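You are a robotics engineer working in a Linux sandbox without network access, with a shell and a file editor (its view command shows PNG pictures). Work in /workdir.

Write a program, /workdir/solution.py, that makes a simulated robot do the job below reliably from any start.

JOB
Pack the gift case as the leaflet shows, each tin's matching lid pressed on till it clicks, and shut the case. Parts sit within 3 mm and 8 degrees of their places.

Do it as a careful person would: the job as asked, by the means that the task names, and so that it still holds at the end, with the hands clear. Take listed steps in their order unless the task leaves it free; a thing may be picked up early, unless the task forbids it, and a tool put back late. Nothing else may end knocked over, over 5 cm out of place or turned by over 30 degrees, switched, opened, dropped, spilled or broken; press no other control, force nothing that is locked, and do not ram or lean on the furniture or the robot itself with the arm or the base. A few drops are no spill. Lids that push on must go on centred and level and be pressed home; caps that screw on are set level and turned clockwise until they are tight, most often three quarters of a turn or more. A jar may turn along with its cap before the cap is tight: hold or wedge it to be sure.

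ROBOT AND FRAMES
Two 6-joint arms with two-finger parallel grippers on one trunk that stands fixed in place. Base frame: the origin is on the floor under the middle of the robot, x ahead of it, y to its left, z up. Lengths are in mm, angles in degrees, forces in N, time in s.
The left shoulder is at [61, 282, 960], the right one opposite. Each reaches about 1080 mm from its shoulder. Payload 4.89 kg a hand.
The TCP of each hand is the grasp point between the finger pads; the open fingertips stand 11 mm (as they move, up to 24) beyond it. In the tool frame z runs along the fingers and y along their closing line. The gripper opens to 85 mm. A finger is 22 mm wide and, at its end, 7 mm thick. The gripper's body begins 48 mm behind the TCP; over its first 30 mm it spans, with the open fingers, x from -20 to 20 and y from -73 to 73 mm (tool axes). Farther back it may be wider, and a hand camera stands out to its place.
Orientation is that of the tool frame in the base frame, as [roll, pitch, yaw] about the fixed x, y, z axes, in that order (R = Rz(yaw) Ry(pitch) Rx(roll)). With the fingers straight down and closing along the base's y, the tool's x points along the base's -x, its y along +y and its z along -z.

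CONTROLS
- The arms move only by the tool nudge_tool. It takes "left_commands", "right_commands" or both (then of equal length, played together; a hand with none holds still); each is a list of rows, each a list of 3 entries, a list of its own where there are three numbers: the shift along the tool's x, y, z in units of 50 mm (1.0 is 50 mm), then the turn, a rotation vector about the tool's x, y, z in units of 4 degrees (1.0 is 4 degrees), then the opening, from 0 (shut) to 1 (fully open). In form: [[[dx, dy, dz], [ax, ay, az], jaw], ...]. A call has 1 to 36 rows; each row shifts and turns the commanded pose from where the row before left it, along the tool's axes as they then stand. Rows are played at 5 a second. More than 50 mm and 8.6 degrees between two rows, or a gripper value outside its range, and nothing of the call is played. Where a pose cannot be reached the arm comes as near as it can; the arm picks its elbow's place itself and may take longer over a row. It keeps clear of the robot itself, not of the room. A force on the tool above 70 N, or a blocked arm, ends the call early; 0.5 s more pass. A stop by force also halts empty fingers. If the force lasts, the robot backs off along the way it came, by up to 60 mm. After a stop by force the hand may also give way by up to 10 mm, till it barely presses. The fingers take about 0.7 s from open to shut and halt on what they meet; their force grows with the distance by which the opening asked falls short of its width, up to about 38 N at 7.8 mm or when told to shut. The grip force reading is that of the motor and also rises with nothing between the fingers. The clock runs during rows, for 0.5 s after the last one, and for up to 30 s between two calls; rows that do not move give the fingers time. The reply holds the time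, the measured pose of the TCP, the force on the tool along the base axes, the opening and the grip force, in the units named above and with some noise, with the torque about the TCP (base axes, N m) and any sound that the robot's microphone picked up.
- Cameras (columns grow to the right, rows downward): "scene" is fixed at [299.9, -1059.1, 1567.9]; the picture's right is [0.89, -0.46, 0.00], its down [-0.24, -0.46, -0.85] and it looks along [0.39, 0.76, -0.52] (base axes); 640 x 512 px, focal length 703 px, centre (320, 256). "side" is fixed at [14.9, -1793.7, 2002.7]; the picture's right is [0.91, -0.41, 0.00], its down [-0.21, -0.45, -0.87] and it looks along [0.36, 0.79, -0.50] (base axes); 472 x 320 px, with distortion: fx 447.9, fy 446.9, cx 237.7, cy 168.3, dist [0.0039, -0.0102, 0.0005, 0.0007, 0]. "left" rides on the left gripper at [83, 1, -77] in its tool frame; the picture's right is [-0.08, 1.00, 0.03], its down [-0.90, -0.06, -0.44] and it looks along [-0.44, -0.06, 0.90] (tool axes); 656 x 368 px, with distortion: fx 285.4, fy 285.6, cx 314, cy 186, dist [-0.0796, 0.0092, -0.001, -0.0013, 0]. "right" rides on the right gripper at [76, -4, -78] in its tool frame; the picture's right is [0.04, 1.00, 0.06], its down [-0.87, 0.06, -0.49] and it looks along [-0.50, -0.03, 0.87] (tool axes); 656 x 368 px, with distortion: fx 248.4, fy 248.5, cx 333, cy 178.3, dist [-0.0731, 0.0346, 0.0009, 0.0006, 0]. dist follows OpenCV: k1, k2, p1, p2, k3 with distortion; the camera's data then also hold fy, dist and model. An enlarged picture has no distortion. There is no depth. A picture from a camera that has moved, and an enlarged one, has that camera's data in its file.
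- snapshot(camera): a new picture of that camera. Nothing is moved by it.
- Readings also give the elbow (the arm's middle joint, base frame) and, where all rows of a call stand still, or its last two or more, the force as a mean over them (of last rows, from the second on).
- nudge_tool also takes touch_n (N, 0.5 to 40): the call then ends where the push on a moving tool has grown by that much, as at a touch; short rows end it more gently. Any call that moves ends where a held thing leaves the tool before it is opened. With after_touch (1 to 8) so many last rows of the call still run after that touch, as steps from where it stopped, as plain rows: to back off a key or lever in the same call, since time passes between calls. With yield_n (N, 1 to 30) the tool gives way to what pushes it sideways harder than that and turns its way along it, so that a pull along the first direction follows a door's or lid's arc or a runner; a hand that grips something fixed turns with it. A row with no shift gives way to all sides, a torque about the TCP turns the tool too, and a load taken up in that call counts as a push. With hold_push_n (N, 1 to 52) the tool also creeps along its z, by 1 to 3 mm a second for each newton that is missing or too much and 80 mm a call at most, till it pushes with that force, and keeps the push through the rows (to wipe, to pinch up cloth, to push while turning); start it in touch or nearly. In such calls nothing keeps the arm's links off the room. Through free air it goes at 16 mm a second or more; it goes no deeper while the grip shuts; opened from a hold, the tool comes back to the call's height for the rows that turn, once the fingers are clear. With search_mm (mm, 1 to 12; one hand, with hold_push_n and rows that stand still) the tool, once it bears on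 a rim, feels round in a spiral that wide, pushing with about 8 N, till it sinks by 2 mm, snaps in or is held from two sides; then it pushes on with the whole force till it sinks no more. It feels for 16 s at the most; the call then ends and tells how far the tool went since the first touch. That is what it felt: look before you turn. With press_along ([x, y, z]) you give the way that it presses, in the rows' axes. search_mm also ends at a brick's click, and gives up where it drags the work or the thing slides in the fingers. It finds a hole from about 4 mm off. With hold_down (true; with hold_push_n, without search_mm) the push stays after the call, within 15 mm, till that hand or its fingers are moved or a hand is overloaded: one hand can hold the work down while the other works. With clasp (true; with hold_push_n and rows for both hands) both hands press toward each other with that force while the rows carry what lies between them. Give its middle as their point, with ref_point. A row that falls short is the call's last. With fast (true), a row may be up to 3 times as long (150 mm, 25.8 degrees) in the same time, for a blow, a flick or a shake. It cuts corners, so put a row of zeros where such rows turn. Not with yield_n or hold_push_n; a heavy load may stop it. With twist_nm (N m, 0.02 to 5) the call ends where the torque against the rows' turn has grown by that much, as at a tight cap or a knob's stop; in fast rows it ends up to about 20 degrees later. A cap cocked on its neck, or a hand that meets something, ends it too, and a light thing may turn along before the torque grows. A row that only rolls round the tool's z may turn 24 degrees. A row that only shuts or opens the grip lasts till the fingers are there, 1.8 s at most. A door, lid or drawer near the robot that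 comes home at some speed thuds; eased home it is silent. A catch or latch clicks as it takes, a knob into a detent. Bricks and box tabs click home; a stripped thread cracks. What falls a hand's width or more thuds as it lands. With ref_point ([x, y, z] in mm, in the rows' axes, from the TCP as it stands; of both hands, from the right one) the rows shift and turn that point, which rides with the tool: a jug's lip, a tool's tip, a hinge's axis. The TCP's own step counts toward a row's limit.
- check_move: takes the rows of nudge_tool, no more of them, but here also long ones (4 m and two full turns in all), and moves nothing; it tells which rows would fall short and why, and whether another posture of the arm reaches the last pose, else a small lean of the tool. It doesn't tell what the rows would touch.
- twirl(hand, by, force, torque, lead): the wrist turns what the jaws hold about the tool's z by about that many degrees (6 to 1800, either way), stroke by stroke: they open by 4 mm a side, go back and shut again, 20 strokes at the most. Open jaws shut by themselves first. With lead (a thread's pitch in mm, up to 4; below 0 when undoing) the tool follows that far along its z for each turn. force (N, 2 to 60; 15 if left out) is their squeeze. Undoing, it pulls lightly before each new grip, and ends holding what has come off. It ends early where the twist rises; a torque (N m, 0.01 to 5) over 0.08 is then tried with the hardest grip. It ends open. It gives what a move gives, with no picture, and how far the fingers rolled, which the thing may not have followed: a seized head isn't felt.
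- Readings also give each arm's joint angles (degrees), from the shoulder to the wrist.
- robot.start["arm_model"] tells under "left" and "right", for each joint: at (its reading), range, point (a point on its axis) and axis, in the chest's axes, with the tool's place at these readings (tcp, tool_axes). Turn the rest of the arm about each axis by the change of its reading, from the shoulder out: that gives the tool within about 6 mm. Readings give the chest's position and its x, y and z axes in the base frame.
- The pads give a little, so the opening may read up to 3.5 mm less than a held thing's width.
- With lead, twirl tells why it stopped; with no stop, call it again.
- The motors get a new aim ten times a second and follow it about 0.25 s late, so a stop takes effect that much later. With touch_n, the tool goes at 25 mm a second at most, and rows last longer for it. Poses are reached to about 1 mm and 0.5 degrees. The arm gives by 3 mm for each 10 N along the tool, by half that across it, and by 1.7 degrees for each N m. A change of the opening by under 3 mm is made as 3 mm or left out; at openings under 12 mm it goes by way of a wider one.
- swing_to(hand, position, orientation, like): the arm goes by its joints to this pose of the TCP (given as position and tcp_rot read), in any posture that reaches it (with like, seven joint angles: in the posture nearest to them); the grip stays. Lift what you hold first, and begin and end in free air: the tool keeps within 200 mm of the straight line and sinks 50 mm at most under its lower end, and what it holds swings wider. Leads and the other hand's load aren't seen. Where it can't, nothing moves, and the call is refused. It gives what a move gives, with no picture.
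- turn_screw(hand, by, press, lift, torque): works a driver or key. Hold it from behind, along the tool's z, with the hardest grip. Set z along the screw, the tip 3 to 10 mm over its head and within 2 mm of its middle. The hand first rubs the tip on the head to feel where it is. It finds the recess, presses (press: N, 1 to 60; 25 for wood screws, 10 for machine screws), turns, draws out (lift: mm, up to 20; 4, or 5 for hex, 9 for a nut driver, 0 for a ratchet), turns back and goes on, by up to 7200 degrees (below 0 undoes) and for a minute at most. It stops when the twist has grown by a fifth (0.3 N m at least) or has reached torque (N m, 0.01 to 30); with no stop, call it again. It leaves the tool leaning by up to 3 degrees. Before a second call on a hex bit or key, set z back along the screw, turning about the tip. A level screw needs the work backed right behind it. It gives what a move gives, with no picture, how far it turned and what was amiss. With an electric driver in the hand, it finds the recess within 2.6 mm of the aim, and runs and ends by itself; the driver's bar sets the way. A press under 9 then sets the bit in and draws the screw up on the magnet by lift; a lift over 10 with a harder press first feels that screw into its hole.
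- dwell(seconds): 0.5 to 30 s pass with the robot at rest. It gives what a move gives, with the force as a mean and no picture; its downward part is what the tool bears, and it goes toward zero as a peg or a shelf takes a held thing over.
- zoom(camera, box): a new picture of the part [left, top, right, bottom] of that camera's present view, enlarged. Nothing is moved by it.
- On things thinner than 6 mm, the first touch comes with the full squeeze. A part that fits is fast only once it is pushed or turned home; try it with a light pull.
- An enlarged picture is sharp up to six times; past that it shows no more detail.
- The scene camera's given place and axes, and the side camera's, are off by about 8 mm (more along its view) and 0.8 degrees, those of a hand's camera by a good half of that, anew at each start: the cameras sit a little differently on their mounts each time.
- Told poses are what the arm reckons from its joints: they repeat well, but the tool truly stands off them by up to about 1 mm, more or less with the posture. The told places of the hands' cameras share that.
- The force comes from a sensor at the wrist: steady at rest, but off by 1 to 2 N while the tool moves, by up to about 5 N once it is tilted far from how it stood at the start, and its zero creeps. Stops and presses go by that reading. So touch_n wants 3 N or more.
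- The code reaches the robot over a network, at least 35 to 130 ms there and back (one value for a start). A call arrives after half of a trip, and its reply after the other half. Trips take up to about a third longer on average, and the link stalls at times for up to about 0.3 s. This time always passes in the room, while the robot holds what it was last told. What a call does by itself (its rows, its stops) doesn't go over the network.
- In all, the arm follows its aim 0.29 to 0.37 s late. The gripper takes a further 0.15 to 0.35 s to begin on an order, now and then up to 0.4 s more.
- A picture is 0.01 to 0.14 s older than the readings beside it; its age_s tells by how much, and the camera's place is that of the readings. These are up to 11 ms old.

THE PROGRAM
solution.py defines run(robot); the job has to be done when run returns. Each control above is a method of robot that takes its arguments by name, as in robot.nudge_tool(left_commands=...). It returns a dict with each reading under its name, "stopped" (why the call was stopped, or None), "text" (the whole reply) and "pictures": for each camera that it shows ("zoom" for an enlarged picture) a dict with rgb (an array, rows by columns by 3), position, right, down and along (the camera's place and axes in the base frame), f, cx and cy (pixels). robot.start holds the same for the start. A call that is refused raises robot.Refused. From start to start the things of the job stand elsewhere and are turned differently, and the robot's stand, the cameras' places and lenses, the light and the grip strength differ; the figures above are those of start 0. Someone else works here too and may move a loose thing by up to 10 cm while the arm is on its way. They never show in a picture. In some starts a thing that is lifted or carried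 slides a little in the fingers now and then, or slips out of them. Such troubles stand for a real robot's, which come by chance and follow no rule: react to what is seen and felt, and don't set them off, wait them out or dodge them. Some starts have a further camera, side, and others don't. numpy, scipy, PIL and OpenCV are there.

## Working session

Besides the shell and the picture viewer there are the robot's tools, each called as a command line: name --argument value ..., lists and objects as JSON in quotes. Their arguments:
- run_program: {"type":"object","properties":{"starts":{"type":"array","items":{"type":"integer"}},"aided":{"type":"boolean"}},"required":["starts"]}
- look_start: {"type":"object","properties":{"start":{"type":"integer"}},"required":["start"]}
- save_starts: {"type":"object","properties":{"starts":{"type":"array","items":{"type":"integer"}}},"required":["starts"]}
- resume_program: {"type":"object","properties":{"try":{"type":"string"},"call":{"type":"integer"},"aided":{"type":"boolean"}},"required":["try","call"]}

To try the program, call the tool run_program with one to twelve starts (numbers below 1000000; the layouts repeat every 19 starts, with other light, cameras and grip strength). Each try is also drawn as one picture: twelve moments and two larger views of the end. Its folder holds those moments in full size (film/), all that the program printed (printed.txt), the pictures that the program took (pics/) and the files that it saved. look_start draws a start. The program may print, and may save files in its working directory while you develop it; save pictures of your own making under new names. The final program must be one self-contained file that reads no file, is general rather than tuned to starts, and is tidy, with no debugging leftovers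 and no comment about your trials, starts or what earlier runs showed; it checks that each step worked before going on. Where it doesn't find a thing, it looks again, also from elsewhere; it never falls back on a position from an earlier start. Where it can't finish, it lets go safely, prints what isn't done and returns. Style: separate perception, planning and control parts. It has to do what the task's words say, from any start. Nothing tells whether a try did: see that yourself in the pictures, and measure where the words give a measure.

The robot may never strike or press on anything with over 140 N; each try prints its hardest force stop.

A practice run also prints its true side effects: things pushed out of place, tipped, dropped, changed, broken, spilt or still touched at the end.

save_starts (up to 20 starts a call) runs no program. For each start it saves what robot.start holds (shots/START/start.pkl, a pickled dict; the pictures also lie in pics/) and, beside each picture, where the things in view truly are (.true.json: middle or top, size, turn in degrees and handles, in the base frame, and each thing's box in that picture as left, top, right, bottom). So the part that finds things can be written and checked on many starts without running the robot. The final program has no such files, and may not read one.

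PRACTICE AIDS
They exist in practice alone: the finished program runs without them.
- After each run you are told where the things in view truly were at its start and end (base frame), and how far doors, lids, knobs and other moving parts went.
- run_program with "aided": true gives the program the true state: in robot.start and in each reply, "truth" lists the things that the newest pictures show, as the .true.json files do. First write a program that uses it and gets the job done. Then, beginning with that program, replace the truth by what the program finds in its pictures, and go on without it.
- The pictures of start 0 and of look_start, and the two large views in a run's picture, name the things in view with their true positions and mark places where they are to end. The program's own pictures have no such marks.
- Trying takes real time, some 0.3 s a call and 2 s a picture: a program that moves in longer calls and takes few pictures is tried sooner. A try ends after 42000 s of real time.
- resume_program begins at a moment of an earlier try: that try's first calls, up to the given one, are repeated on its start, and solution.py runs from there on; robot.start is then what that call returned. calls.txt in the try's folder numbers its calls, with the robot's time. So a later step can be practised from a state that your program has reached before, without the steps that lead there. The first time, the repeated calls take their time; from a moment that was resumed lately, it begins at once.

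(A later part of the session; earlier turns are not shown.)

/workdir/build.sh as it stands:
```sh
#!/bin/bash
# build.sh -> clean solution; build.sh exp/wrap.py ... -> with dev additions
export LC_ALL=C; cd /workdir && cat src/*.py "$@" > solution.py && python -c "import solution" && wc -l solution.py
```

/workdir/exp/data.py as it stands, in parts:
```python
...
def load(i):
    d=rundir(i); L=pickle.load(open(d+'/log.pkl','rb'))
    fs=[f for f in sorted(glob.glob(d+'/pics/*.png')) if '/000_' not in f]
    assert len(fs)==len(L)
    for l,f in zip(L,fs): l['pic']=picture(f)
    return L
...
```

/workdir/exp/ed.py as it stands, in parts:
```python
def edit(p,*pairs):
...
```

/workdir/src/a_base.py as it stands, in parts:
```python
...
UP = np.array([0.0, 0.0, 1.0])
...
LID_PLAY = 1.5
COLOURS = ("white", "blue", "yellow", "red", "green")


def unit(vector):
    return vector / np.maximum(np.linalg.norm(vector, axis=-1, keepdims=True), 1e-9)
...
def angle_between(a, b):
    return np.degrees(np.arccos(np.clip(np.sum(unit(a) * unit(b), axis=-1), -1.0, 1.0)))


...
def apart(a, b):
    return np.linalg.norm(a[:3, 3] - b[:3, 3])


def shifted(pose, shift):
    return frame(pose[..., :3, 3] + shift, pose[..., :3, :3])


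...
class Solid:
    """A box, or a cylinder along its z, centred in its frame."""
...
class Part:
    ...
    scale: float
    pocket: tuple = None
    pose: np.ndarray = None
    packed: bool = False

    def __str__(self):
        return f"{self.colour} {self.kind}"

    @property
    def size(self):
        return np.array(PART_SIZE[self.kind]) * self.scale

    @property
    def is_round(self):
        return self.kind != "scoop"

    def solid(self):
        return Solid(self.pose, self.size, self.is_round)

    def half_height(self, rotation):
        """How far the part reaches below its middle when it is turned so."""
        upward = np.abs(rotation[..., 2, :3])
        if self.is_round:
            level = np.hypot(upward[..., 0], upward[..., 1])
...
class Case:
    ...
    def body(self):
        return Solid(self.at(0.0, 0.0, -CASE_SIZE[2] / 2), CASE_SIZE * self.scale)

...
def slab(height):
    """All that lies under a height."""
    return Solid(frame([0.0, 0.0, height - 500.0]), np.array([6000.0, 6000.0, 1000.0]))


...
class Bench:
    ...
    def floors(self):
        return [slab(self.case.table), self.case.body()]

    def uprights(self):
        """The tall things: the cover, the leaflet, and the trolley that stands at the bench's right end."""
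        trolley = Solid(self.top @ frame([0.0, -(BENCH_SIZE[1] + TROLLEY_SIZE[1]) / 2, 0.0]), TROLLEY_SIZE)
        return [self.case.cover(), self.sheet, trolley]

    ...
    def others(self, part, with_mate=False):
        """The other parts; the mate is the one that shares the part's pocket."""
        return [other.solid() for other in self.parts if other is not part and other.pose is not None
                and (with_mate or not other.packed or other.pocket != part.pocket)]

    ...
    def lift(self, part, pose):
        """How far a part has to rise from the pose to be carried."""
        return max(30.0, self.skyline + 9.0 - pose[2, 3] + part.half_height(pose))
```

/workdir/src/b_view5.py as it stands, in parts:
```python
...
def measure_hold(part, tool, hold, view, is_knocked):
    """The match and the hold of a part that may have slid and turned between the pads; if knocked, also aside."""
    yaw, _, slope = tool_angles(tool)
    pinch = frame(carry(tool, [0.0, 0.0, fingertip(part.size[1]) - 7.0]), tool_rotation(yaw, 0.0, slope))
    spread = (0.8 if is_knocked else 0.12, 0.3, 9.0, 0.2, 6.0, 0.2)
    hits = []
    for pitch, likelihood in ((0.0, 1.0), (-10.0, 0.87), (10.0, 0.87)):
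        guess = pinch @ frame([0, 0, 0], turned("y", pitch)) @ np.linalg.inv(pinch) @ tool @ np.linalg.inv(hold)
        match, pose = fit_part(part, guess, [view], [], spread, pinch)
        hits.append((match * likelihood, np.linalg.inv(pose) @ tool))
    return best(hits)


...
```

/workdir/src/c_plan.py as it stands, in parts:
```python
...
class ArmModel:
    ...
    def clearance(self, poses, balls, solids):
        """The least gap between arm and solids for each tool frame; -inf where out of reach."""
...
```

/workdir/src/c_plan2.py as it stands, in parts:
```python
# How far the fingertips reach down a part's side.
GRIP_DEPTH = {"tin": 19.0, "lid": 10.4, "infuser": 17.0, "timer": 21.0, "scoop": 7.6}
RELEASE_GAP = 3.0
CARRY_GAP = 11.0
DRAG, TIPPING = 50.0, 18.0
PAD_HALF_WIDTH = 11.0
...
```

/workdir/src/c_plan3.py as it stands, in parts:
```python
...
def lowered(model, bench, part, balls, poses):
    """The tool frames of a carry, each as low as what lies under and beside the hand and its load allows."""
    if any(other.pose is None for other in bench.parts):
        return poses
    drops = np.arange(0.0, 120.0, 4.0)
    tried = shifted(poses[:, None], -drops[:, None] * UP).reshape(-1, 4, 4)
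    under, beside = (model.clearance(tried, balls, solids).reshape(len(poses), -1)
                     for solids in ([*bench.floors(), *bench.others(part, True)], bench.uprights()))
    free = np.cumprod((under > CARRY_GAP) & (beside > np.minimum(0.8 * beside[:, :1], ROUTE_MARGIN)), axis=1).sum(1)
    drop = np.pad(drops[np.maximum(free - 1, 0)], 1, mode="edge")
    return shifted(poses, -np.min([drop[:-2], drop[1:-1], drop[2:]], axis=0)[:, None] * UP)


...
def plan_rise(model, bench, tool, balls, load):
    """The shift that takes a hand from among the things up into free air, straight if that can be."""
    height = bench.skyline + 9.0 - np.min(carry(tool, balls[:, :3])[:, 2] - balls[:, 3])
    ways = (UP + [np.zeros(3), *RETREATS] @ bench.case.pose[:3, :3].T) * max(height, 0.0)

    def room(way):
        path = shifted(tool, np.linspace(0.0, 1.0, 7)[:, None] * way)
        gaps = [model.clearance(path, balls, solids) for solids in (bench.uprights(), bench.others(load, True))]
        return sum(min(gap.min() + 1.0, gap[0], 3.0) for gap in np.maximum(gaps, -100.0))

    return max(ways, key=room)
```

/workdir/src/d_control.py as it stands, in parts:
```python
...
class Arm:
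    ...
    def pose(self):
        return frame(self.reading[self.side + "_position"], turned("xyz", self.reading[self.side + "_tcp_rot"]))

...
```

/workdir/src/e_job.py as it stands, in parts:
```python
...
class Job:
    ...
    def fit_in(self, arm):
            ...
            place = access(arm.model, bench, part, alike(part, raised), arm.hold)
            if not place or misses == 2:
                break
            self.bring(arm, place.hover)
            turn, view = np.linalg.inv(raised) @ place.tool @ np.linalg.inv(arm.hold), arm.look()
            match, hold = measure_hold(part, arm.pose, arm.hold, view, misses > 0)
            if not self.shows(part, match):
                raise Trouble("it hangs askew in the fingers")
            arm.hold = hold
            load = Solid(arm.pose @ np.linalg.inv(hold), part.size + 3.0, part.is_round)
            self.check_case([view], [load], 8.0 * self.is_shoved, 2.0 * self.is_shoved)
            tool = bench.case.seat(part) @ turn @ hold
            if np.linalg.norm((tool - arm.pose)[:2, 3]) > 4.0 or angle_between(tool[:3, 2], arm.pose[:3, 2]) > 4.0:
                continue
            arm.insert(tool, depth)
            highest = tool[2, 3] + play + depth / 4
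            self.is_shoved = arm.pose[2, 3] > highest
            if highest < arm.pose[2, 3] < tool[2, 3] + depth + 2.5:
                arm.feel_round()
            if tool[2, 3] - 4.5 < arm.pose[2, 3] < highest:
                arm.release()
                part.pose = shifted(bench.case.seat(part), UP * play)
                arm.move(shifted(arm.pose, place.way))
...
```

```bash
cd /workdir/exp && export OMP_NUM_THREADS=1 OPENBLAS_NUM_THREADS=1 && python - <<'E'
from ed import edit
edit('src/b_view5.py',('0.3, 9.0, 0.2, 6.0, 0.2)','0.3, 7.5, 0.2, 6.0, 0.2)'))
edit('src/c_plan2.py',('''# How far the fingertips reach down a part's side.
GRIP_DEPTH = {"tin": 19.0, "lid": 10.4, "infuser": 17.0, "timer": 21.0, "scoop": 7.6}
RELEASE_GAP = 3.0
CARRY_GAP = 11.0
''','''RELEASE_GAP = 3.0
CARRY_GAP = 11.0
'''))
edit('src/a_base.py',('''COLOURS = ("white", "blue", "yellow", "red", "green")
''','''COLOURS = ("white", "blue", "yellow", "red", "green")
# How far the fingertips reach down a part's side.
GRIP_DEPTH = {"tin": 19.0, "lid": 10.4, "infuser": 17.0, "timer": 21.0, "scoop": 7.6}
'''),
('''    def solid(self):
        return Solid(self.pose, self.size, self.is_round)
''','''    @property
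    def sag(self):
        """How much lower it may come to hang by sliding and tilting in the fingers."""
        return GRIP_DEPTH[self.kind] * self.scale + 0.08 * self.size[0]

    def solid(self):
        return Solid(self.pose, self.size, self.is_round)
'''),
('self.skyline + 9.0 - pose[2, 3]','self.skyline + part.sag - pose[2, 3]'))
edit('src/c_plan3.py',
('''    """The tool frames of a carry, each as low as what lies under and beside the hand and its load allows."""
''','''    """The tool frames of a carry, each as low as can be. Only over the bare bench is no room left for sagging."""
'''),
('''    tried = shifted(poses[:, None], -drops[:, None] * UP).reshape(-1, 4, 4)
    under, beside = (model.clearance(tried, balls, solids).reshape(len(poses), -1)
                     for solids in ([*bench.floors(), *bench.others(part, True)], bench.uprights()))
''','''    tried = shifted(poses[:, None], -drops[:, None] * UP).reshape(-1, 4, 4)
    things = [replace(thing, pose=shifted(thing.pose, (part.sag - CARRY_GAP) * UP))
              for thing in [bench.case.body(), *bench.others(part, True)]]
    under, beside = (model.clearance(tried, balls, solids).reshape(len(poses), -1)
                     for solids in ([slab(bench.case.table), *things], bench.uprights()))
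'''),
('height = bench.skyline + 9.0 - np.min(','height = bench.skyline + (load.sag if load else 9.0) - np.min('))
edit('src/e_job.py',
('''            arm.hold = hold
''','''            has_slid, arm.hold = apart(hold, arm.hold) > 5.0, hold
'''),
('''            if np.linalg.norm((tool - arm.pose)[:2, 3]) > 4.0 or angle_between(tool[:3, 2], arm.pose[:3, 2]) > 4.0:
                continue
''','''            aside, askew = np.linalg.norm((tool - arm.pose)[:2, 3]), angle_between(tool[:3, 2], arm.pose[:3, 2])
            if has_slid or aside > 4.0 or askew > 4.0:
                continue
'''))
E
cd .. && ./build.sh exp/wrap.py && python exp/lint.py; cat exp/mock.py | head -120
```

```text
2218 solution.py
unknown ['trouble']
unused ['run']
attr? []
long []
"""kinematic stand-in for the robot, with perception replaced by the truth: tests logic and planning. mock.py SLIPRATE layouts..."""
import dev,copy,t9
from dev import *
G=vars(dev)
class Mock:
    class Refused(Exception): pass
    def __init__(s,i,rate,seed):
        s.W,s.models=t9.world(i%19); s.start=copy.deepcopy(t9.D[i%19][1]); s.rng=np.random.default_rng(seed); s.rate=rate
        s.pose={h:frame(s.start[h+'_position'],turned('xyz',s.start[h+'_tcp_rot'])) for h in s.models}; s.w={h:85. for h in s.models}
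        s.held=None; s.calls=0; s.rows=0; s.notes=[]; s.P={str(p):p for p in s.W.parts}; s.snapped=set(); s.drops=0
    def height(s,pts,skip):
        c=s.W.case; l=carry(np.linalg.inv(c.pose),pts)/c.scale; h=np.where((abs(l[:,:2])<CASE_SIZE[:2]/2).all(1),c.top,c.table)
        for xy,r in [(p,POCKET_RADIUS+.7) for p in POCKETS]+[(TIMER_POCKET,TIMER_POCKET_RADIUS+.7)]: h[np.linalg.norm(l[:,:2]-xy,axis=1)<r]=c.top-POCKET_DEPTH*c.scale
        h[(abs(l[:,:2]-SLOT)<np.array(SLOT_SIZE)/2).all(1)]=c.top-SLOT_DEPTH*c.scale
        if c.cover_angle<5: h[h>c.table]=c.top+COVER_DEPTH*c.scale
        return h
    def touching(s,h):
        b=part_balls(s.held[0],s.held[1]) if s.held and s.held[2]==h else s.models[h].hand_balls(s.w[h])[:18]
        pts=carry(s.pose[h],b[:,:3]); p=s.held and s.held[0]
        if (pts[:,2]<s.height(pts,p)-0.01).any(): return True
        if p and p.kind=='lid': pts=carry(p.pose,[[0,0,p.size[2]/2-LID_PLATE-LID_PLAY]])
        return any(o.solid().distance(pts).min()<-.01 for o in s.W.parts if o is not p)
    def drop(s,p):
        c=s.W.case; s.drops+=1
        for k in range(999):
            lean=s.rng.choice([0,0,90,180] if p.kind in('tin','infuser','timer') else [0,0,180]); R=turned('yz',[lean,s.rng.uniform(0,360)])
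            pose=frame([*(p.pose[:2,3]+s.rng.normal(0,20+k,2)),0],R); pts=carry(pose,np.vstack([part_balls(p,np.eye(4))[:,:3],[0,0,0]])); hs=s.height(pts,p)
            pose[2,3]=hs.max()+p.half_height(R); pts[:,2]+=pose[2,3]
            if hs.max()>c.table and hs.min()==c.table: continue
            if min(o.distance(pts).min() for o in s.W.others(p,True)+s.W.uprights())>1: break
        p.pose=pose; s.notes.append('drop(%s %d%s)'%(p,lean,' on case'*int(hs.max()>c.table)))
    def snapshot(s,camera): return {'pictures':{camera:None}}
    def nudge_tool(s,touch_n=None,hold_push_n=None,press_along=None,search_mm=None,**k):
        (key,rows),=k.items(); h=key[:-9]; s.calls+=1; stopped=None; heard=''; m=s.models[h]
        assert 1<=len(rows)<=36
        for sh,tu,jaw in rows:
            st=np.r_[np.array(sh)*50,np.array(tu)*4]; assert np.linalg.norm(st[:3])<=50 and np.linalg.norm(st[3:])<=8.6,st; s.rows+=1
            a=s.pose[h]
            for f in np.linspace(0,1,9)[1:] if touch_n else [1]:
                s.pose[h]=stepped(a,st*f)
                if s.held and s.held[2]==h: s.held[0].pose=s.pose[h]@np.linalg.inv(s.held[1])
                if touch_n and s.touching(h): stopped='touch'; break
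            if not m.posture(s.pose[h][None])[0][0]: s.note('reach')
            w=jaw*85; tcp=carry(s.pose[h],[[x,0,fingertip(w)-z] for x in(-10,0,10) for z in (2,8)])
            if s.held and s.held[2]==h:
                if w>s.w[h]:
                    p=s.held[0]; s.held=None; s.w[h]=w
                    if p.kind=='lid' and abs(p.pose[2,2])<.5: p.pose=frame([*p.pose[:2,3],s.W.case.table+p.size[2]/2])
                elif s.rng.random()<s.rate*np.linalg.norm(st[:3])/400: p=s.held[0]; s.held=None; s.drop(p); s.w[h]=w; stopped='the held thing left the tool'
            else:
                for p in s.W.parts:
                    if w<p.size[1]<s.w[h] and p.solid().distance(tcp).min()<0: s.held=(p,np.linalg.inv(p.pose)@s.pose[h],h); w=p.size[1]
                s.w[h]=w
            b=m.hand_balls(s.w[h]); mine=s.held and s.held[2]==h and s.held[0]
            if mine: b=np.vstack([b,part_balls(mine,s.held[1])])
            for p in s.W.parts:
                if p is not mine and -1e9<m.clearance(s.pose[h][None],b,[p.solid()])[0]<-1.5 and not(mine and mine.kind=='lid' and mine.pocket==p.pocket) and not stopped: s.note('hit %s'%p)
            if -1e9<m.clearance(s.pose[h][None],b,[s.W.sheet])[0]<0: s.note('hit sheet')
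            c=s.W.case
            while c.cover_angle>0 and -1e9<m.clearance(s.pose[h][None],b,[c.cover()])[0]<0:
                if len(s.snapped)<5: s.note('hit cover'); break
                c.cover_angle=c.cover_angle-1 if c.cover_angle>60 else 0
            if hold_push_n:
                for p in s.W.parts:
                    if p.solid().distance(tcp).min()<5 and c.cover_angle and not s.held:
                        p.pose=shifted(p.pose,(s.pose[h]-a)[:3,3])
                        if hold_push_n>20 and p.kind=='lid': heard='snap'; s.snapped.add(p)
                if not c.cover_angle: heard='click'
            if stopped: break
        r={'stopped':stopped,'heard':heard}
        for h,p in s.pose.items(): r.update({h+'_position':p[:3,3],h+'_tcp_rot':Rotation.from_matrix(p[:3,:3]).as_euler('xyz',degrees=True),h+'_opening':s.w[h],h+'_wrist_force':[0,0,0]})
        return r
    def note(s,t):
        f=sys._getframe(); names=[]
        while f:
            if f.f_code.co_filename.endswith('e_job.py'): names.append(f.f_code.co_name); part=f.f_locals.get('part','')
            if names and names[-1] in('advance','do','pack'): break
            f=f.f_back
        t='%s@%s:%s;'%(t,'<'.join(names[:-1]),part)
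        if t not in s.notes: s.notes.append(t)
def trial(i,rate):
    R=Mock(i,rate,i)
    def survey(job):
        for arm in job.arms.values(): arm.move(frame([*arm.pose[:2,3],HIGH],FINGERS_DOWN))
        job.bench=copy.deepcopy(R.W)
    Job.survey=survey; Arm.look=Arm.look_closely=lambda a,*k:type('V',(),dict(sees=lambda *a:np.ones(1)))
    def true(p,like=None):
        t=R.P[str(p)].pose.copy()
        if like is None: return t
        a=alike(p,t,.5); return a[np.argmax(np.sum(a[:,:3,:3]*like[:3,:3],(1,2)))]
    G['fit_part']=lambda p,pose,*a,**k:(.7,true(p,pose)) if apart(pose,true(p))<8 else (.1,pose)
    Search.anywhere=lambda s,*a,**k:(.7,true(s.part)); G['right_way_up']=lambda p,pose,*a:pose
    G['measure_hold']=lambda p,tool,hold,*a:(.7,np.linalg.inv(true(p,tool@np.linalg.inv(hold)))@tool)
    G['refit_case']=lambda b,*a:(.8,R.W.case.pose)
    G['share_in_sight']=lambda *a:1.; G['cover_angle']=lambda *a:R.W.case.cover_angle
    G['print']=lambda t:R.notes.append('['+t+']') if 'slipped' not in t and '['+t+']' not in R.notes else 0
    for k,f in globals().get('EXTRA',{}).items(): G[k]=f
    t=time.time(); run(R)
    print(i,'ok' if all(R.W.case.seats(p) for p in R.W.parts) and len(R.snapped)==5 and not R.W.case.cover_angle else 'FAIL',R.calls,R.rows,'%.0fs'%(time.time()-t),*[n for n in R.notes if 'packed and shut' not in n][:30],flush=True)
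    return R
if __name__=='__main__':
    for i in map(int,sys.argv[2:]): trial(i,float(sys.argv[1]))
```

```bash
cd /workdir && time exp/mk 0 0 1 2 3 4 5 6 7 8 9 10 11 12 13 14 15 16 17 18
```

```text
0 ok 174 1544 29s
1 ok 174 1595 35s
2 ok 173 1616 33s
3 ok 180 1681 36s
4 ok 179 1745 44s
5 ok 185 1784 40s
6 ok 175 1614 33s
7 ok 173 1557 29s
8 ok 175 1598 38s
9 ok 174 1596 29s
10 ok 180 1862 40s
11 ok 173 1563 27s
12 ok 189 1888 40s
13 ok 189 1950 37s
14 ok 171 1508 31s
15 ok 179 1844 36s
16 ok 191 2109 47s
17 ok 180 1902 35s
18 ok 176 1576 24s
real	5m46.171s
user	10m27.626s
sys	0m12.824s
```

```bash
cd /workdir && ./build.sh exp/wrap.py
```

```text
2218 solution.py
```

run_program --starts '[53,69,70,72,74,75,76,71]'

```text
start 53: the program ran to its end; ended at 760 s after 322 calls; force stops 0; side effects: none; picture: runs/027_start53/film.png
truly, at the start (base frame, mm): gift case middle [781.0, -65.0, 748.0], turned -2.0 degrees; gift tin middle [980.0, 52.0, 757.0], turned -9.0 degrees; gift tin middle [817.0, -212.0, 757.0], turned 99.0 degrees; gift tin middle [955.0, 185.0, 757.0], turned -5.0 degrees; gift tin middle [805.0, 205.0, 757.0], turned 176.0 degrees; gift tin middle [917.0, 296.0, 757.0], turned -16.0 degrees; tea infuser middle [708.0, 268.0, 756.0], turned 91.0 degrees; sand timer middle [708.0, 193.0, 759.0], turned 96.0 degrees; bamboo scoop middle [832.0, -404.0, 743.0], turned 30.0 degrees; gift tin lid middle [695.0, -235.0, 739.0], turned 97.0 degrees; gift tin lid middle [890.0, -277.0, 739.0], turned -175.0 degrees; gift tin lid middle [636.0, -372.0, 739.0], turned 86.0 degrees; gift tin lid middle [621.0, -243.0, 739.0], turned -103.0 degrees; gift tin lid middle [716.0, -456.0, 739.0], turned 63.0 degrees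; gift case lid middle [788.0, 98.0, 849.0], turned to 110.0 degrees (shut 0.0, open 110.0); leaflet middle [1053.0, -425.0, 876.0], turned -90.0 degrees
truly, at the end (base frame, mm): gift case middle [782.0, -65.0, 748.0], turned -2.0 degrees; gift tin middle [714.0, -1.0, 764.0], turned -3.0 degrees; gift tin middle [785.0, -3.0, 764.0], turned 147.0 degrees; gift tin middle [855.0, -7.0, 764.0], turned 63.0 degrees; gift tin middle [712.0, -71.0, 764.0], turned -167.0 degrees; gift tin middle [782.0, -73.0, 764.0], turned -39.0 degrees; tea infuser middle [851.0, -77.0, 763.0], turned 39.0 degrees; sand timer middle [855.0, -137.0, 766.0], turned 114.0 degrees; bamboo scoop middle [748.0, -133.0, 763.0], turned -2.0 degrees; gift tin lid middle [714.0, -1.0, 784.0], turned 145.0 degrees; gift tin lid middle [785.0, -3.0, 784.0], turned -127.0 degrees; gift tin lid middle [855.0, -7.0, 784.0], turned 143.0 degrees; gift tin lid middle [712.0, -71.0, 784.0], turned -106.0 degrees; gift tin lid middle [782.0, -73.0, 784.0], turned 111.0 degrees
truly, parts that move: gift case lid turns from 0 (shut) to 110 (open) degrees: 110 at the start, -0 to 110 on the way, -0 at the end
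The yellow tin: the arm has no free way.
The case is packed and shut.
calls 322 pics 74 real 1063 cpu 134 mem 344

start 69: the program ran to its end; ended at 715 s after 304 calls; force stops 0; side effects: none; picture: runs/027_start69/film.png
truly, at the start (base frame, mm): gift case middle [761.0, -220.0, 755.0], turned 155.0 degrees; gift tin middle [1006.0, -255.0, 763.0], turned 83.0 degrees; gift tin middle [873.0, 62.0, 763.0], turned 56.0 degrees; gift tin middle [759.0, 161.0, 763.0], turned 90.0 degrees; gift tin middle [818.0, -63.0, 763.0], turned 149.0 degrees; gift tin middle [1012.0, 6.0, 763.0], turned 7.0 degrees; tea infuser middle [649.0, -109.0, 763.0], turned 51.0 degrees; sand timer middle [713.0, -31.0, 765.0], turned -174.0 degrees; bamboo scoop middle [690.0, -457.0, 751.0], turned -140.0 degrees; gift tin lid middle [630.0, -303.0, 748.0], turned 87.0 degrees; gift tin lid middle [876.0, -490.0, 748.0], turned 68.0 degrees; gift tin lid middle [541.0, -600.0, 748.0], turned -6.0 degrees; gift tin lid middle [697.0, -553.0, 748.0], turned 10.0 degrees; gift tin lid middle [899.0, -361.0, 748.0], turned 82.0 degrees; gift case lid middle [701.0, -350.0, 844.0], turned to 110.0 degrees (shut 0.0, open 110.0)
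truly, at the end (base frame, mm): gift case middle [762.0, -220.0, 755.0], turned 155.0 degrees; gift tin middle [796.0, -294.0, 769.0], turned 7.0 degrees; gift tin middle [740.0, -269.0, 769.0], turned -39.0 degrees; gift tin middle [684.0, -242.0, 769.0], turned -5.0 degrees; gift tin middle [820.0, -239.0, 769.0], turned 134.0 degrees; gift tin middle [765.0, -214.0, 769.0], turned -58.0 degrees; tea infuser middle [710.0, -188.0, 768.0], turned 46.0 degrees; sand timer middle [727.0, -137.0, 771.0], turned 172.0 degrees; bamboo scoop middle [813.0, -177.0, 768.0], turned 155.0 degrees; gift tin lid middle [796.0, -294.0, 787.0], turned -47.0 degrees; gift tin lid middle [740.0, -269.0, 787.0], turned 2.0 degrees; gift tin lid middle [684.0, -242.0, 787.0], turned -40.0 degrees; gift tin lid middle [820.0, -239.0, 787.0], turned -34.0 degrees; gift tin lid middle [765.0, -214.0, 787.0], turned 126.0 degrees
truly, parts that move: gift case lid turns from 0 (shut) to 110 (open) degrees: 110 at the start, -0 to 110 on the way, -0 at the end
The case is packed and shut.
calls 304 pics 70 real 995 cpu 119 mem 364

start 70: the program ran to its end; ended at 785 s after 321 calls; force stops 0; side effects: none; picture: runs/027_start70/film.png
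truly, at the start (base frame, mm): gift case middle [891.0, 98.0, 753.0], turned 164.0 degrees; gift tin middle [730.0, 488.0, 762.0], turned -122.0 degrees; gift tin middle [684.0, 42.0, 762.0], turned 167.0 degrees; gift tin middle [906.0, 450.0, 762.0], turned -119.0 degrees; gift tin middle [676.0, 256.0, 762.0], turned -124.0 degrees; gift tin middle [980.0, 264.0, 762.0], turned 43.0 degrees; tea infuser middle [663.0, 501.0, 761.0], turned 119.0 degrees; sand timer middle [750.0, 421.0, 765.0], turned -164.0 degrees; bamboo scoop middle [941.0, -220.0, 748.0], turned -51.0 degrees; gift tin lid middle [793.0, -246.0, 745.0], turned 105.0 degrees; gift tin lid middle [687.0, -154.0, 745.0], turned 96.0 degrees; gift tin lid middle [684.0, -40.0, 745.0], turned -32.0 degrees; gift tin lid middle [718.0, -241.0, 745.0], turned -82.0 degrees; gift tin lid middle [717.0, 139.0, 745.0], turned -132.0 degrees; gift case lid middle [848.0, -58.0, 854.0], turned to 110.0 degrees (shut 0.0, open 110.0)
truly, at the end (base frame, mm): gift case middle [892.0, 98.0, 753.0], turned 164.0 degrees; gift tin middle [941.0, 22.0, 769.0], turned 152.0 degrees; gift tin middle [875.0, 39.0, 769.0], turned 111.0 degrees; gift tin middle [809.0, 59.0, 769.0], turned 145.0 degrees; gift tin middle [961.0, 87.0, 769.0], turned 0.0 degrees; gift tin middle [894.0, 105.0, 769.0], turned 27.0 degrees; tea infuser middle [827.0, 124.0, 768.0], turned 44.0 degrees; sand timer middle [838.0, 184.0, 771.0], turned -179.0 degrees; bamboo scoop middle [941.0, 155.0, 768.0], turned 165.0 degrees; gift tin lid middle [941.0, 22.0, 789.0], turned 39.0 degrees; gift tin lid middle [875.0, 39.0, 789.0], turned 60.0 degrees; gift tin lid middle [809.0, 59.0, 789.0], turned -147.0 degrees; gift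 tin lid middle [961.0, 87.0, 789.0], turned -158.0 degrees; gift tin lid middle [894.0, 105.0, 789.0], turned -97.0 degrees
truly, parts that move: gift case lid turns from 0 (shut) to 110 (open) degrees: 110 at the start, -0 to 110 on the way, -0 at the end
The case is packed and shut.
calls 321 pics 73 real 1070 cpu 119 mem 440

start 72: the program ran to its end; ended at 867 s after 357 calls; force stops 0; side effects: none; picture: runs/027_start72/film.png
truly, at the start (base frame, mm): gift case middle [781.0, -64.0, 748.0], turned -2.0 degrees; gift tin middle [980.0, 52.0, 757.0], turned -9.0 degrees; gift tin middle [817.0, -212.0, 757.0], turned 99.0 degrees; gift tin middle [955.0, 185.0, 757.0], turned -5.0 degrees; gift tin middle [804.0, 206.0, 757.0], turned 176.0 degrees; gift tin middle [917.0, 296.0, 757.0], turned -16.0 degrees; tea infuser middle [708.0, 268.0, 756.0], turned 91.0 degrees; sand timer middle [708.0, 193.0, 759.0], turned 97.0 degrees; bamboo scoop middle [832.0, -403.0, 743.0], turned 30.0 degrees; gift tin lid middle [695.0, -235.0, 739.0], turned 97.0 degrees; gift tin lid middle [890.0, -277.0, 739.0], turned -175.0 degrees; gift tin lid middle [636.0, -372.0, 739.0], turned 86.0 degrees; gift tin lid middle [621.0, -243.0, 739.0], turned -103.0 degrees; gift tin lid middle [716.0, -456.0, 739.0], turned 63.0 degrees; gift case lid middle [788.0, 99.0, 849.0], turned to 110.0 degrees (shut 0.0, open 110.0); leaflet middle [1053.0, -425.0, 876.0], turned -90.0 degrees
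truly, at the end (base frame, mm): gift case middle [782.0, -64.0, 748.0], turned -2.0 degrees; gift tin middle [715.0, 0.0, 764.0], turned -2.0 degrees; gift tin middle [783.0, -3.0, 764.0], turned 136.0 degrees; gift tin middle [853.0, -6.0, 764.0], turned 132.0 degrees; gift tin middle [711.0, -70.0, 764.0], turned -167.0 degrees; gift tin middle [781.0, -72.0, 764.0], turned -39.0 degrees; tea infuser middle [851.0, -76.0, 763.0], turned 38.0 degrees; sand timer middle [854.0, -137.0, 766.0], turned 124.0 degrees; bamboo scoop middle [747.0, -132.0, 763.0], turned -2.0 degrees; gift tin lid middle [715.0, 0.0, 784.0], turned 145.0 degrees; gift tin lid middle [783.0, -3.0, 784.0], turned -43.0 degrees; gift tin lid middle [853.0, -6.0, 784.0], turned 143.0 degrees; gift tin lid middle [711.0, -70.0, 784.0], turned -105.0 degrees; gift tin lid middle [781.0, -72.0, 784.0], turned 111.0 degrees
truly, parts that move: gift case lid turns from 0 (shut) to 110 (open) degrees: 110 at the start, -0 to 110 on the way, -0 at the end
The yellow tin: it slipped out of the fingers.
The yellow tin: it does not go into its place.
The case is packed and shut.
calls 357 pics 85 real 1140 cpu 140 mem 338

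start 74: the program ran to its end; ended at 704 s after 291 calls; force stops 0; side effects: none; picture: runs/027_start74/film.png
truly, at the start (base frame, mm): gift case middle [710.0, -179.0, 745.0], turned -179.0 degrees; gift tin middle [702.0, 246.0, 755.0], turned 122.0 degrees; gift tin middle [767.0, 149.0, 755.0], turned 173.0 degrees; gift tin middle [953.0, 105.0, 755.0], turned -67.0 degrees; gift tin middle [630.0, 67.0, 755.0], turned -101.0 degrees; gift tin middle [685.0, 114.0, 755.0], turned 77.0 degrees; tea infuser middle [904.0, -26.0, 753.0], turned -136.0 degrees; sand timer middle [888.0, 53.0, 757.0], turned 20.0 degrees; bamboo scoop middle [842.0, -420.0, 740.0], turned 80.0 degrees; gift tin lid middle [677.0, -415.0, 737.0], turned -127.0 degrees; gift tin lid middle [770.0, -563.0, 737.0], turned 145.0 degrees; gift tin lid middle [893.0, -205.0, 737.0], turned -103.0 degrees; gift tin lid middle [615.0, -468.0, 737.0], turned 76.0 degrees; gift tin lid middle [582.0, -353.0, 737.0], turned -125.0 degrees; gift case lid middle [715.0, -343.0, 847.0], turned to 110.0 degrees (shut 0.0, open 110.0)
truly, at the end (base frame, mm): gift case middle [711.0, -180.0, 745.0], turned -178.0 degrees; gift tin middle [782.0, -238.0, 761.0], turned 34.0 degrees; gift tin middle [713.0, -240.0, 761.0], turned 136.0 degrees; gift tin middle [642.0, -243.0, 761.0], turned -125.0 degrees; gift tin middle [780.0, -169.0, 761.0], turned -120.0 degrees; gift tin middle [710.0, -172.0, 761.0], turned 58.0 degrees; tea infuser middle [641.0, -173.0, 760.0], turned 15.0 degrees; sand timer middle [633.0, -113.0, 763.0], turned 12.0 degrees; bamboo scoop middle [740.0, -109.0, 760.0], turned 2.0 degrees; gift tin lid middle [782.0, -238.0, 782.0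], turned 134.0 degrees; gift tin lid middle [713.0, -240.0, 782.0], turned 117.0 degrees; gift tin lid middle [642.0, -243.0, 782.0], turned -72.0 degrees; gift tin lid middle [780.0, -169.0, 782.0], turned 138.0 degrees; gift tin lid middle [710.0, -172.0, 782.0], turned -115.0 degrees
truly, parts that move: gift case lid turns from 0 (shut) to 110 (open) degrees: 110 at the start, -0 to 110 on the way, -0 at the end
The case is packed and shut.
calls 291 pics 64 real 990 cpu 106 mem 353

start 75: the program ran to its end; ended at 673 s after 316 calls; force stops 0; side effects: none; picture: runs/027_start75/film.png
truly, at the start (base frame, mm): gift case middle [755.0, -64.0, 743.0], turned -99.0 degrees; gift tin middle [865.0, 102.0, 752.0], turned 123.0 degrees; gift tin middle [1042.0, 122.0, 752.0], turned -76.0 degrees; gift tin middle [815.0, 237.0, 752.0], turned -128.0 degrees; gift tin middle [803.0, 118.0, 752.0], turned 94.0 degrees; gift tin middle [667.0, 329.0, 752.0], turned 180.0 degrees; tea infuser middle [731.0, 285.0, 751.0], turned 154.0 degrees; sand timer middle [640.0, 131.0, 754.0], turned -21.0 degrees; bamboo scoop middle [750.0, -459.0, 738.0], turned -126.0 degrees; gift tin lid middle [665.0, -412.0, 735.0], turned -54.0 degrees; gift tin lid middle [645.0, -295.0, 735.0], turned -47.0 degrees; gift tin lid middle [785.0, -275.0, 735.0], turned 45.0 degrees; gift tin lid middle [570.0, -389.0, 735.0], turned -55.0 degrees; gift tin lid middle [649.0, -226.0, 735.0], turned -90.0 degrees; gift case lid middle [911.0, -90.0, 842.0], turned to 110.0 degrees (shut 0.0, open 110.0)
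truly, at the end (base frame, mm): gift case middle [755.0, -64.0, 743.0], turned -99.0 degrees; gift tin middle [825.0, -8.0, 758.0], turned 86.0 degrees; gift tin middle [814.0, -74.0, 758.0], turned -115.0 degrees; gift tin middle [803.0, -140.0, 758.0], turned -163.0 degrees; gift tin middle [759.0, 4.0, 758.0], turned 55.0 degrees; gift tin middle [746.0, -63.0, 758.0], turned 150.0 degrees; tea infuser middle [737.0, -130.0, 757.0], turned 105.0 degrees; sand timer middle [676.0, -126.0, 761.0], turned -41.0 degrees; bamboo scoop middle [694.0, -22.0, 757.0], turned 81.0 degrees; gift tin lid middle [825.0, -8.0, 779.0], turned -93.0 degrees; gift tin lid middle [814.0, -74.0, 779.0], turned -96.0 degrees; gift tin lid middle [803.0, -140.0, 779.0], turned 76.0 degrees; gift tin lid middle [759.0, 4.0, 779.0], turned 6.0 degrees; gift tin lid middle [746.0, -63.0, 779.0], turned -89.0 degrees
truly, parts that move: gift case lid turns from 0 (shut) to 110 (open) degrees: 110 at the start, -0 to 110 on the way, -0 at the end
The blue lid: it is not where it should be.
The case is packed and shut.
calls 316 pics 75 real 975 cpu 107 mem 350

start 76: the program ran to its end; ended at 702 s after 319 calls; force stops 0; side effects: none; picture: runs/027_start76/film.png
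truly, at the start (base frame, mm): gift case middle [762.0, 146.0, 750.0], turned -83.0 degrees; gift tin middle [811.0, 369.0, 758.0], turned -20.0 degrees; gift tin middle [960.0, 460.0, 758.0], turned 31.0 degrees; gift tin middle [694.0, -20.0, 758.0], turned -128.0 degrees; gift tin middle [667.0, 355.0, 758.0], turned 7.0 degrees; gift tin middle [821.0, 479.0, 758.0], turned -15.0 degrees; tea infuser middle [889.0, 359.0, 757.0], turned -79.0 degrees; sand timer middle [626.0, 193.0, 760.0], turned -8.0 degrees; bamboo scoop middle [797.0, -148.0, 745.0], turned 23.0 degrees; gift tin lid middle [731.0, -267.0, 742.0], turned -71.0 degrees; gift tin lid middle [684.0, -145.0, 742.0], turned 102.0 degrees; gift tin lid middle [829.0, -53.0, 742.0], turned -129.0 degrees; gift tin lid middle [913.0, 18.0, 742.0], turned -124.0 degrees; gift tin lid middle [908.0, -161.0, 742.0], turned -179.0 degrees; gift case lid middle [907.0, 163.0, 841.0], turned to 110.0 degrees (shut 0.0, open 110.0)
truly, at the end (base frame, mm): gift case middle [762.0, 147.0, 750.0], turned -83.0 degrees; gift tin middle [809.0, 216.0, 764.0], turned -63.0 degrees; gift tin middle [816.0, 154.0, 764.0], turned -11.0 degrees; gift tin middle [823.0, 91.0, 764.0], turned -132.0 degrees; gift tin middle [746.0, 208.0, 764.0], turned -36.0 degrees; gift tin middle [753.0, 146.0, 764.0], turned -39.0 degrees; tea infuser middle [761.0, 85.0, 763.0], turned -116.0 degrees; sand timer middle [707.0, 72.0, 766.0], turned -11.0 degrees; bamboo scoop middle [697.0, 168.0, 763.0], turned 97.0 degrees; gift tin lid middle [809.0, 216.0, 783.0], turned -24.0 degrees; gift tin lid middle [816.0, 154.0, 783.0], turned 99.0 degrees; gift tin lid middle [823.0, 91.0, 783.0], turned -62.0 degrees;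 gift tin lid middle [746.0, 208.0, 783.0], turned -146.0 degrees; gift tin lid middle [753.0, 146.0, 783.0], turned -143.0 degrees
truly, parts that move: gift case lid turns from 0 (shut) to 110 (open) degrees: 110 at the start, -0 to 110 on the way, -0 at the end
The steel infuser: it slipped out of the fingers.
The case is packed and shut.
calls 319 pics 74 real 1020 cpu 128 mem 336

start 71: the program ran to its end; ended at 623 s after 283 calls; force stops 0; side effects: none; picture: runs/027_start71/film.png
truly, at the start (base frame, mm): gift case middle [852.0, 404.0, 757.0], turned -71.0 degrees; gift tin middle [627.0, 498.0, 767.0], turned 37.0 degrees; gift tin middle [780.0, 616.0, 767.0], turned -76.0 degrees; gift tin middle [723.0, 235.0, 767.0], turned -145.0 degrees; gift tin middle [750.0, 732.0, 767.0], turned -41.0 degrees; gift tin middle [769.0, 178.0, 767.0], turned 29.0 degrees; tea infuser middle [683.0, 399.0, 766.0], turned 46.0 degrees; sand timer middle [530.0, 430.0, 769.0], turned 162.0 degrees; bamboo scoop middle [935.0, 52.0, 752.0], turned 169.0 degrees; gift tin lid middle [870.0, 136.0, 749.0], turned -8.0 degrees; gift tin lid middle [660.0, 1.0, 749.0], turned 10.0 degrees; gift tin lid middle [862.0, -49.0, 749.0], turned -31.0 degrees; gift tin lid middle [704.0, -81.0, 749.0], turned -93.0 degrees; gift tin lid middle [661.0, 169.0, 749.0], turned -171.0 degrees
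truly, at the end (base frame, mm): gift case middle [853.0, 404.0, 757.0], turned -71.0 degrees; gift tin middle [887.0, 487.0, 773.0], turned -4.0 degrees; gift tin middle [909.0, 424.0, 773.0], turned -126.0 degrees; gift tin middle [932.0, 360.0, 773.0], turned -160.0 degrees; gift tin middle [824.0, 465.0, 773.0], turned -92.0 degrees; gift tin middle [846.0, 401.0, 773.0], turned 49.0 degrees; tea infuser middle [868.0, 339.0, 772.0], turned 16.0 degrees; sand timer middle [815.0, 314.0, 775.0], turned 143.0 degrees; bamboo scoop middle [781.0, 411.0, 772.0], turned -71.0 degrees; gift tin lid middle [887.0, 487.0, 793.0], turned -14.0 degrees; gift tin lid middle [909.0, 424.0, 793.0], turned 9.0 degrees; gift tin lid middle [932.0, 360.0, 793.0], turned -31.0 degrees; gift tin lid middle [824.0, 465.0, 793.0], turned -91.0 degrees; gift tin lid middle [846.0, 401.0, 793.0], turned 178.0 degrees
truly, parts that move: gift case lid turns from 0 (shut) to 110 (open) degrees: 110 at the start, -0 to 110 on the way, -0 at the end
The case is packed and shut.
calls 283 pics 64 real 924 cpu 102 mem 366
```

```bash
cd /workdir && cp solution.py exp/good_027.py; grep -n "no free way" -B14 -A50 runs/027_start53/log.txt | cut -c1-170
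```

```text
63-48/15     l 2 [708.8 -69.2 817.4] F [ 0.1 -0.2  0.5] w 48.10  
64-49/15     l 2 [709.8 -69.5 816.9] F [-0.1 -0.5  0.1] w 48.10  
65-50/15     l 15 touch=6.0 [710.  -69.6 790.9] F [-0.4  0.1  1.3] w 48.10 stopped in row 14 (left hand): the force on t 
66-51/15     l 2 [709.9 -69.6 790.9] F [-0.2 -0.1  0.5] w 54.70  
67-52/15     l 6 [709.3 -69.3 862. ] F [ 0.5 -0.2 -0.2] w 54.70  
68-53/16 seen is_there blue tin 0.52 [ 1.5 -0.5 -0. ] [ 0.  0. -0.]
69-53/16 TAKE yellow tin left [953.9 184.5 757.5] [-10.   5.   0.] way [ 0.   0.  80.5] to [851.5  -7.3 790. ] cost 28
70-54/16     l 28 [953.  185.5 862.7] F [0.  1.  0.3] w 54.70  
71-55/16     l 2 [953.1 185.7 863.7] F [-0.1  0.6  0.3] w 64.80  
72-56/17 seen is_there yellow tin 0.66 [ 0.7 -0.5 -0. ] [0.  0.  0.1]
73-57/17     l 2 [953.5 184.1 864. ] F [-0.6  0.2 -0.1] w 64.80  
74-58/17     l 18 touch=6.0 [953.5 184.4 783.6] F [ 0.3 -0.1  0.8] w 64.80  
75-59/18 seen is_there yellow tin 0.67 [-0.1  0.2 -0.1] [0. 0. 0.]
76-60/18     l 2 [953.5 184.3 783.8] F [0.2 0.1 1. ] w 48.10  
77:60/18 TROUBLE the arm has no free way
78-60/18 WITHDRAW
79-61/18     l 22 [826.9 231.7 796. ] F [ 0.8  0.2 -0.4] w 48.10  
80-62/18     l 8 touch=6.0 [827.  231.8 784.1] F [-0.4  0.2  1.5] w 48.10 stopped in row 8 (left hand): the force on th 
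81-63/18     l 2 [827.  231.8 784.1] F [-0.3  0.3  0.6] w 54.70  
82-64/18     l 5 [826.9 231.6 819.8] F [-0.7  0.  -0.4] w 54.70  
83-64/18 FIND yellow tin
84-65/18     l 5 [826.8 231.5 868.4] F [ 0.4 -0.1 -0.3] w 54.70  
85-66/18     l 14 [826.6 251.  981.1] F [0.2 0.1 0.1] w 54.70  
86-67/18     l 2 [826.6 251.  981.1] F [0.1 0.1 0. ] w 84.80  
87-69/19     l 18 [809.5 231.7 980.8] F [ 0.6 -0.5  1. ] w 84.80  
88-70/20 on_bench yellow tin 0.58 [828.4 231.4 757.4] [0. 0. 1.]
89-70/20 on_bench yellow tin 0.09 [827.8 231.4 757.4] [0.8 0.6 0. ]
90-70/20 on_things yellow tin 0.05 [698.8 200.7 762.7] [0. 0. 1.]
91-70/20 on_things yellow tin 0.10 [698.5 196.9 757. ] [0.2 0.2 1. ]
92-71/20     l 19 [813.2 268.4 872.7] F [0.3 0.4 0.5] w 84.80  
93-74/22     l 19 [826.7 238.1 879.6] F [-0.2  0.8  0.8] w 84.80  
94-76/24 on_bench yellow tin 0.74 [827.8 231.4 757.7] [0. 0. 1.]
95-76/24 on_bench yellow tin 0.20 [827.1 231.6 757.4] [0.8 0.6 0. ]
96-76/24 on_things yellow tin 0.00 False False
97-76/24 on_things yellow tin 0.00 False False
98-76/24 REVIEW
99-77/24     l 20 [ 430.2  569.8 1079.9] F [ 0.1 -0.3 -0.5] w 84.80  
100-78/24     r 22 [773.5 -58.1 987.6] F [-0.9 -0.2  0.6] w 85.10  
101-80/25     r 18 [773.4 -71.8 987.9] F [-0.4  0.3  0.5] w 85.10  
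102-81/26 case 0.77 [0.7 0.6 0.1] 0.01
103-81/26 case 0.77 [0.7 0.7 0.1] 0.01
104-81/26 seen is_there white tin 0.48 [ 0.3 -0.3  0. ] [0.  0.  0.1]
105-81/26 seen is_there blue tin 0.74 [ 0.3 -0.   0.1] [ 0.   0.  -0.1]
106-81/26 TAKE yellow tin left [827.8 231.4 757.7] [-0. -0.  0.] way [ 0.   0.  80.4] to [852.4  -6.3 789.2] cost 29
107-82/26     r 22 [ 431.  -570.7 1079.9] F [-0.3  0.5  0.2] w 85.10  
108-83/26     l 2 [ 430.3  569.9 1079.7] F [ 0.2 -0.3 -0.1] w 64.80  
109-84/26     l 20 [827.8 231.4 863.7] F [-0.3 -0.1  0.8] w 64.80  
110-85/27 seen is_there yellow tin 0.69 [ 0.2 -0.1 -0. ] [ 0.  0. -0.]
111-86/27     l 18 touch=6.0 [828.2 231.1 783.9] F [0.1 0.1 1. ] w 64.80  
112-87/28 seen is_there yellow tin 0.70 [-0.4 -0.  -0.1] [ 0.  0. -0.]
113-88/28     l 2 [828.2 231.1 784.2] F [0.  0.  1.1] w 48.10  
114-89/28     l 36 [ 792.7   77.8 1026.5] F [ 0.4 -0.1 -0.2] w 48.10  
115-90/28     l 26 [853.8  -5.3 840.2] F [ 0.   0.2 -0.3] w 48.10  
116-91/29 hold yellow tin 0.68 [ 0.1 -0.2  0.3] [-0.   0.7 -0. ]
117-91/29 case 0.77 [ 0.2 -0.7 -0.1] -0.04
118-92/29     l 6 touch=6.0 [852.6  -6.4 816.2] F [0.5 0.6 0.2] w 48.10  
119-93/29     l 15 touch=6.0 [853.2  -6.6 790.4] F [-0.5  0.2  1.4] w 48.10 stopped in row 14 (left hand): the force on t 
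120-94/29     l 2 [853.1  -6.5 790.5] F [0.1 0.  0.7] w 54.70  
121-95/29     l 6 [853.5  -6.7 862.3] F [ 0.3 -0.1  0. ] w 54.70  
122-96/30 seen is_there yellow tin 0.67 [ 0.9  0.3 -0. ] [0.  0.  0.1]
123-96/30 TAKE red tin right [ 816.4 -211.7  757.4] [10. -0.  0.] way [ 0.   0.  80.5] to [783.4  -4.2 789.1] cost 34
124-97/30     l 28 [ 430.5  568.9 1082.5] F [ 0.1 -0.3  0.2] w 54.70  
125-98/30     l 2 [ 430.1  570.5 1081.1] F [ 0.  -0.2  0.6] w 54.70  
126-99/30     r 2 [ 431.1 -570.7 1079.8] F [-0.2 -0.1  0.5] w 64.40  
127-100/30     r 20 [ 816.4 -211.7  863.4] F [-0.5 -0.3  0.4] w 64.40  
```

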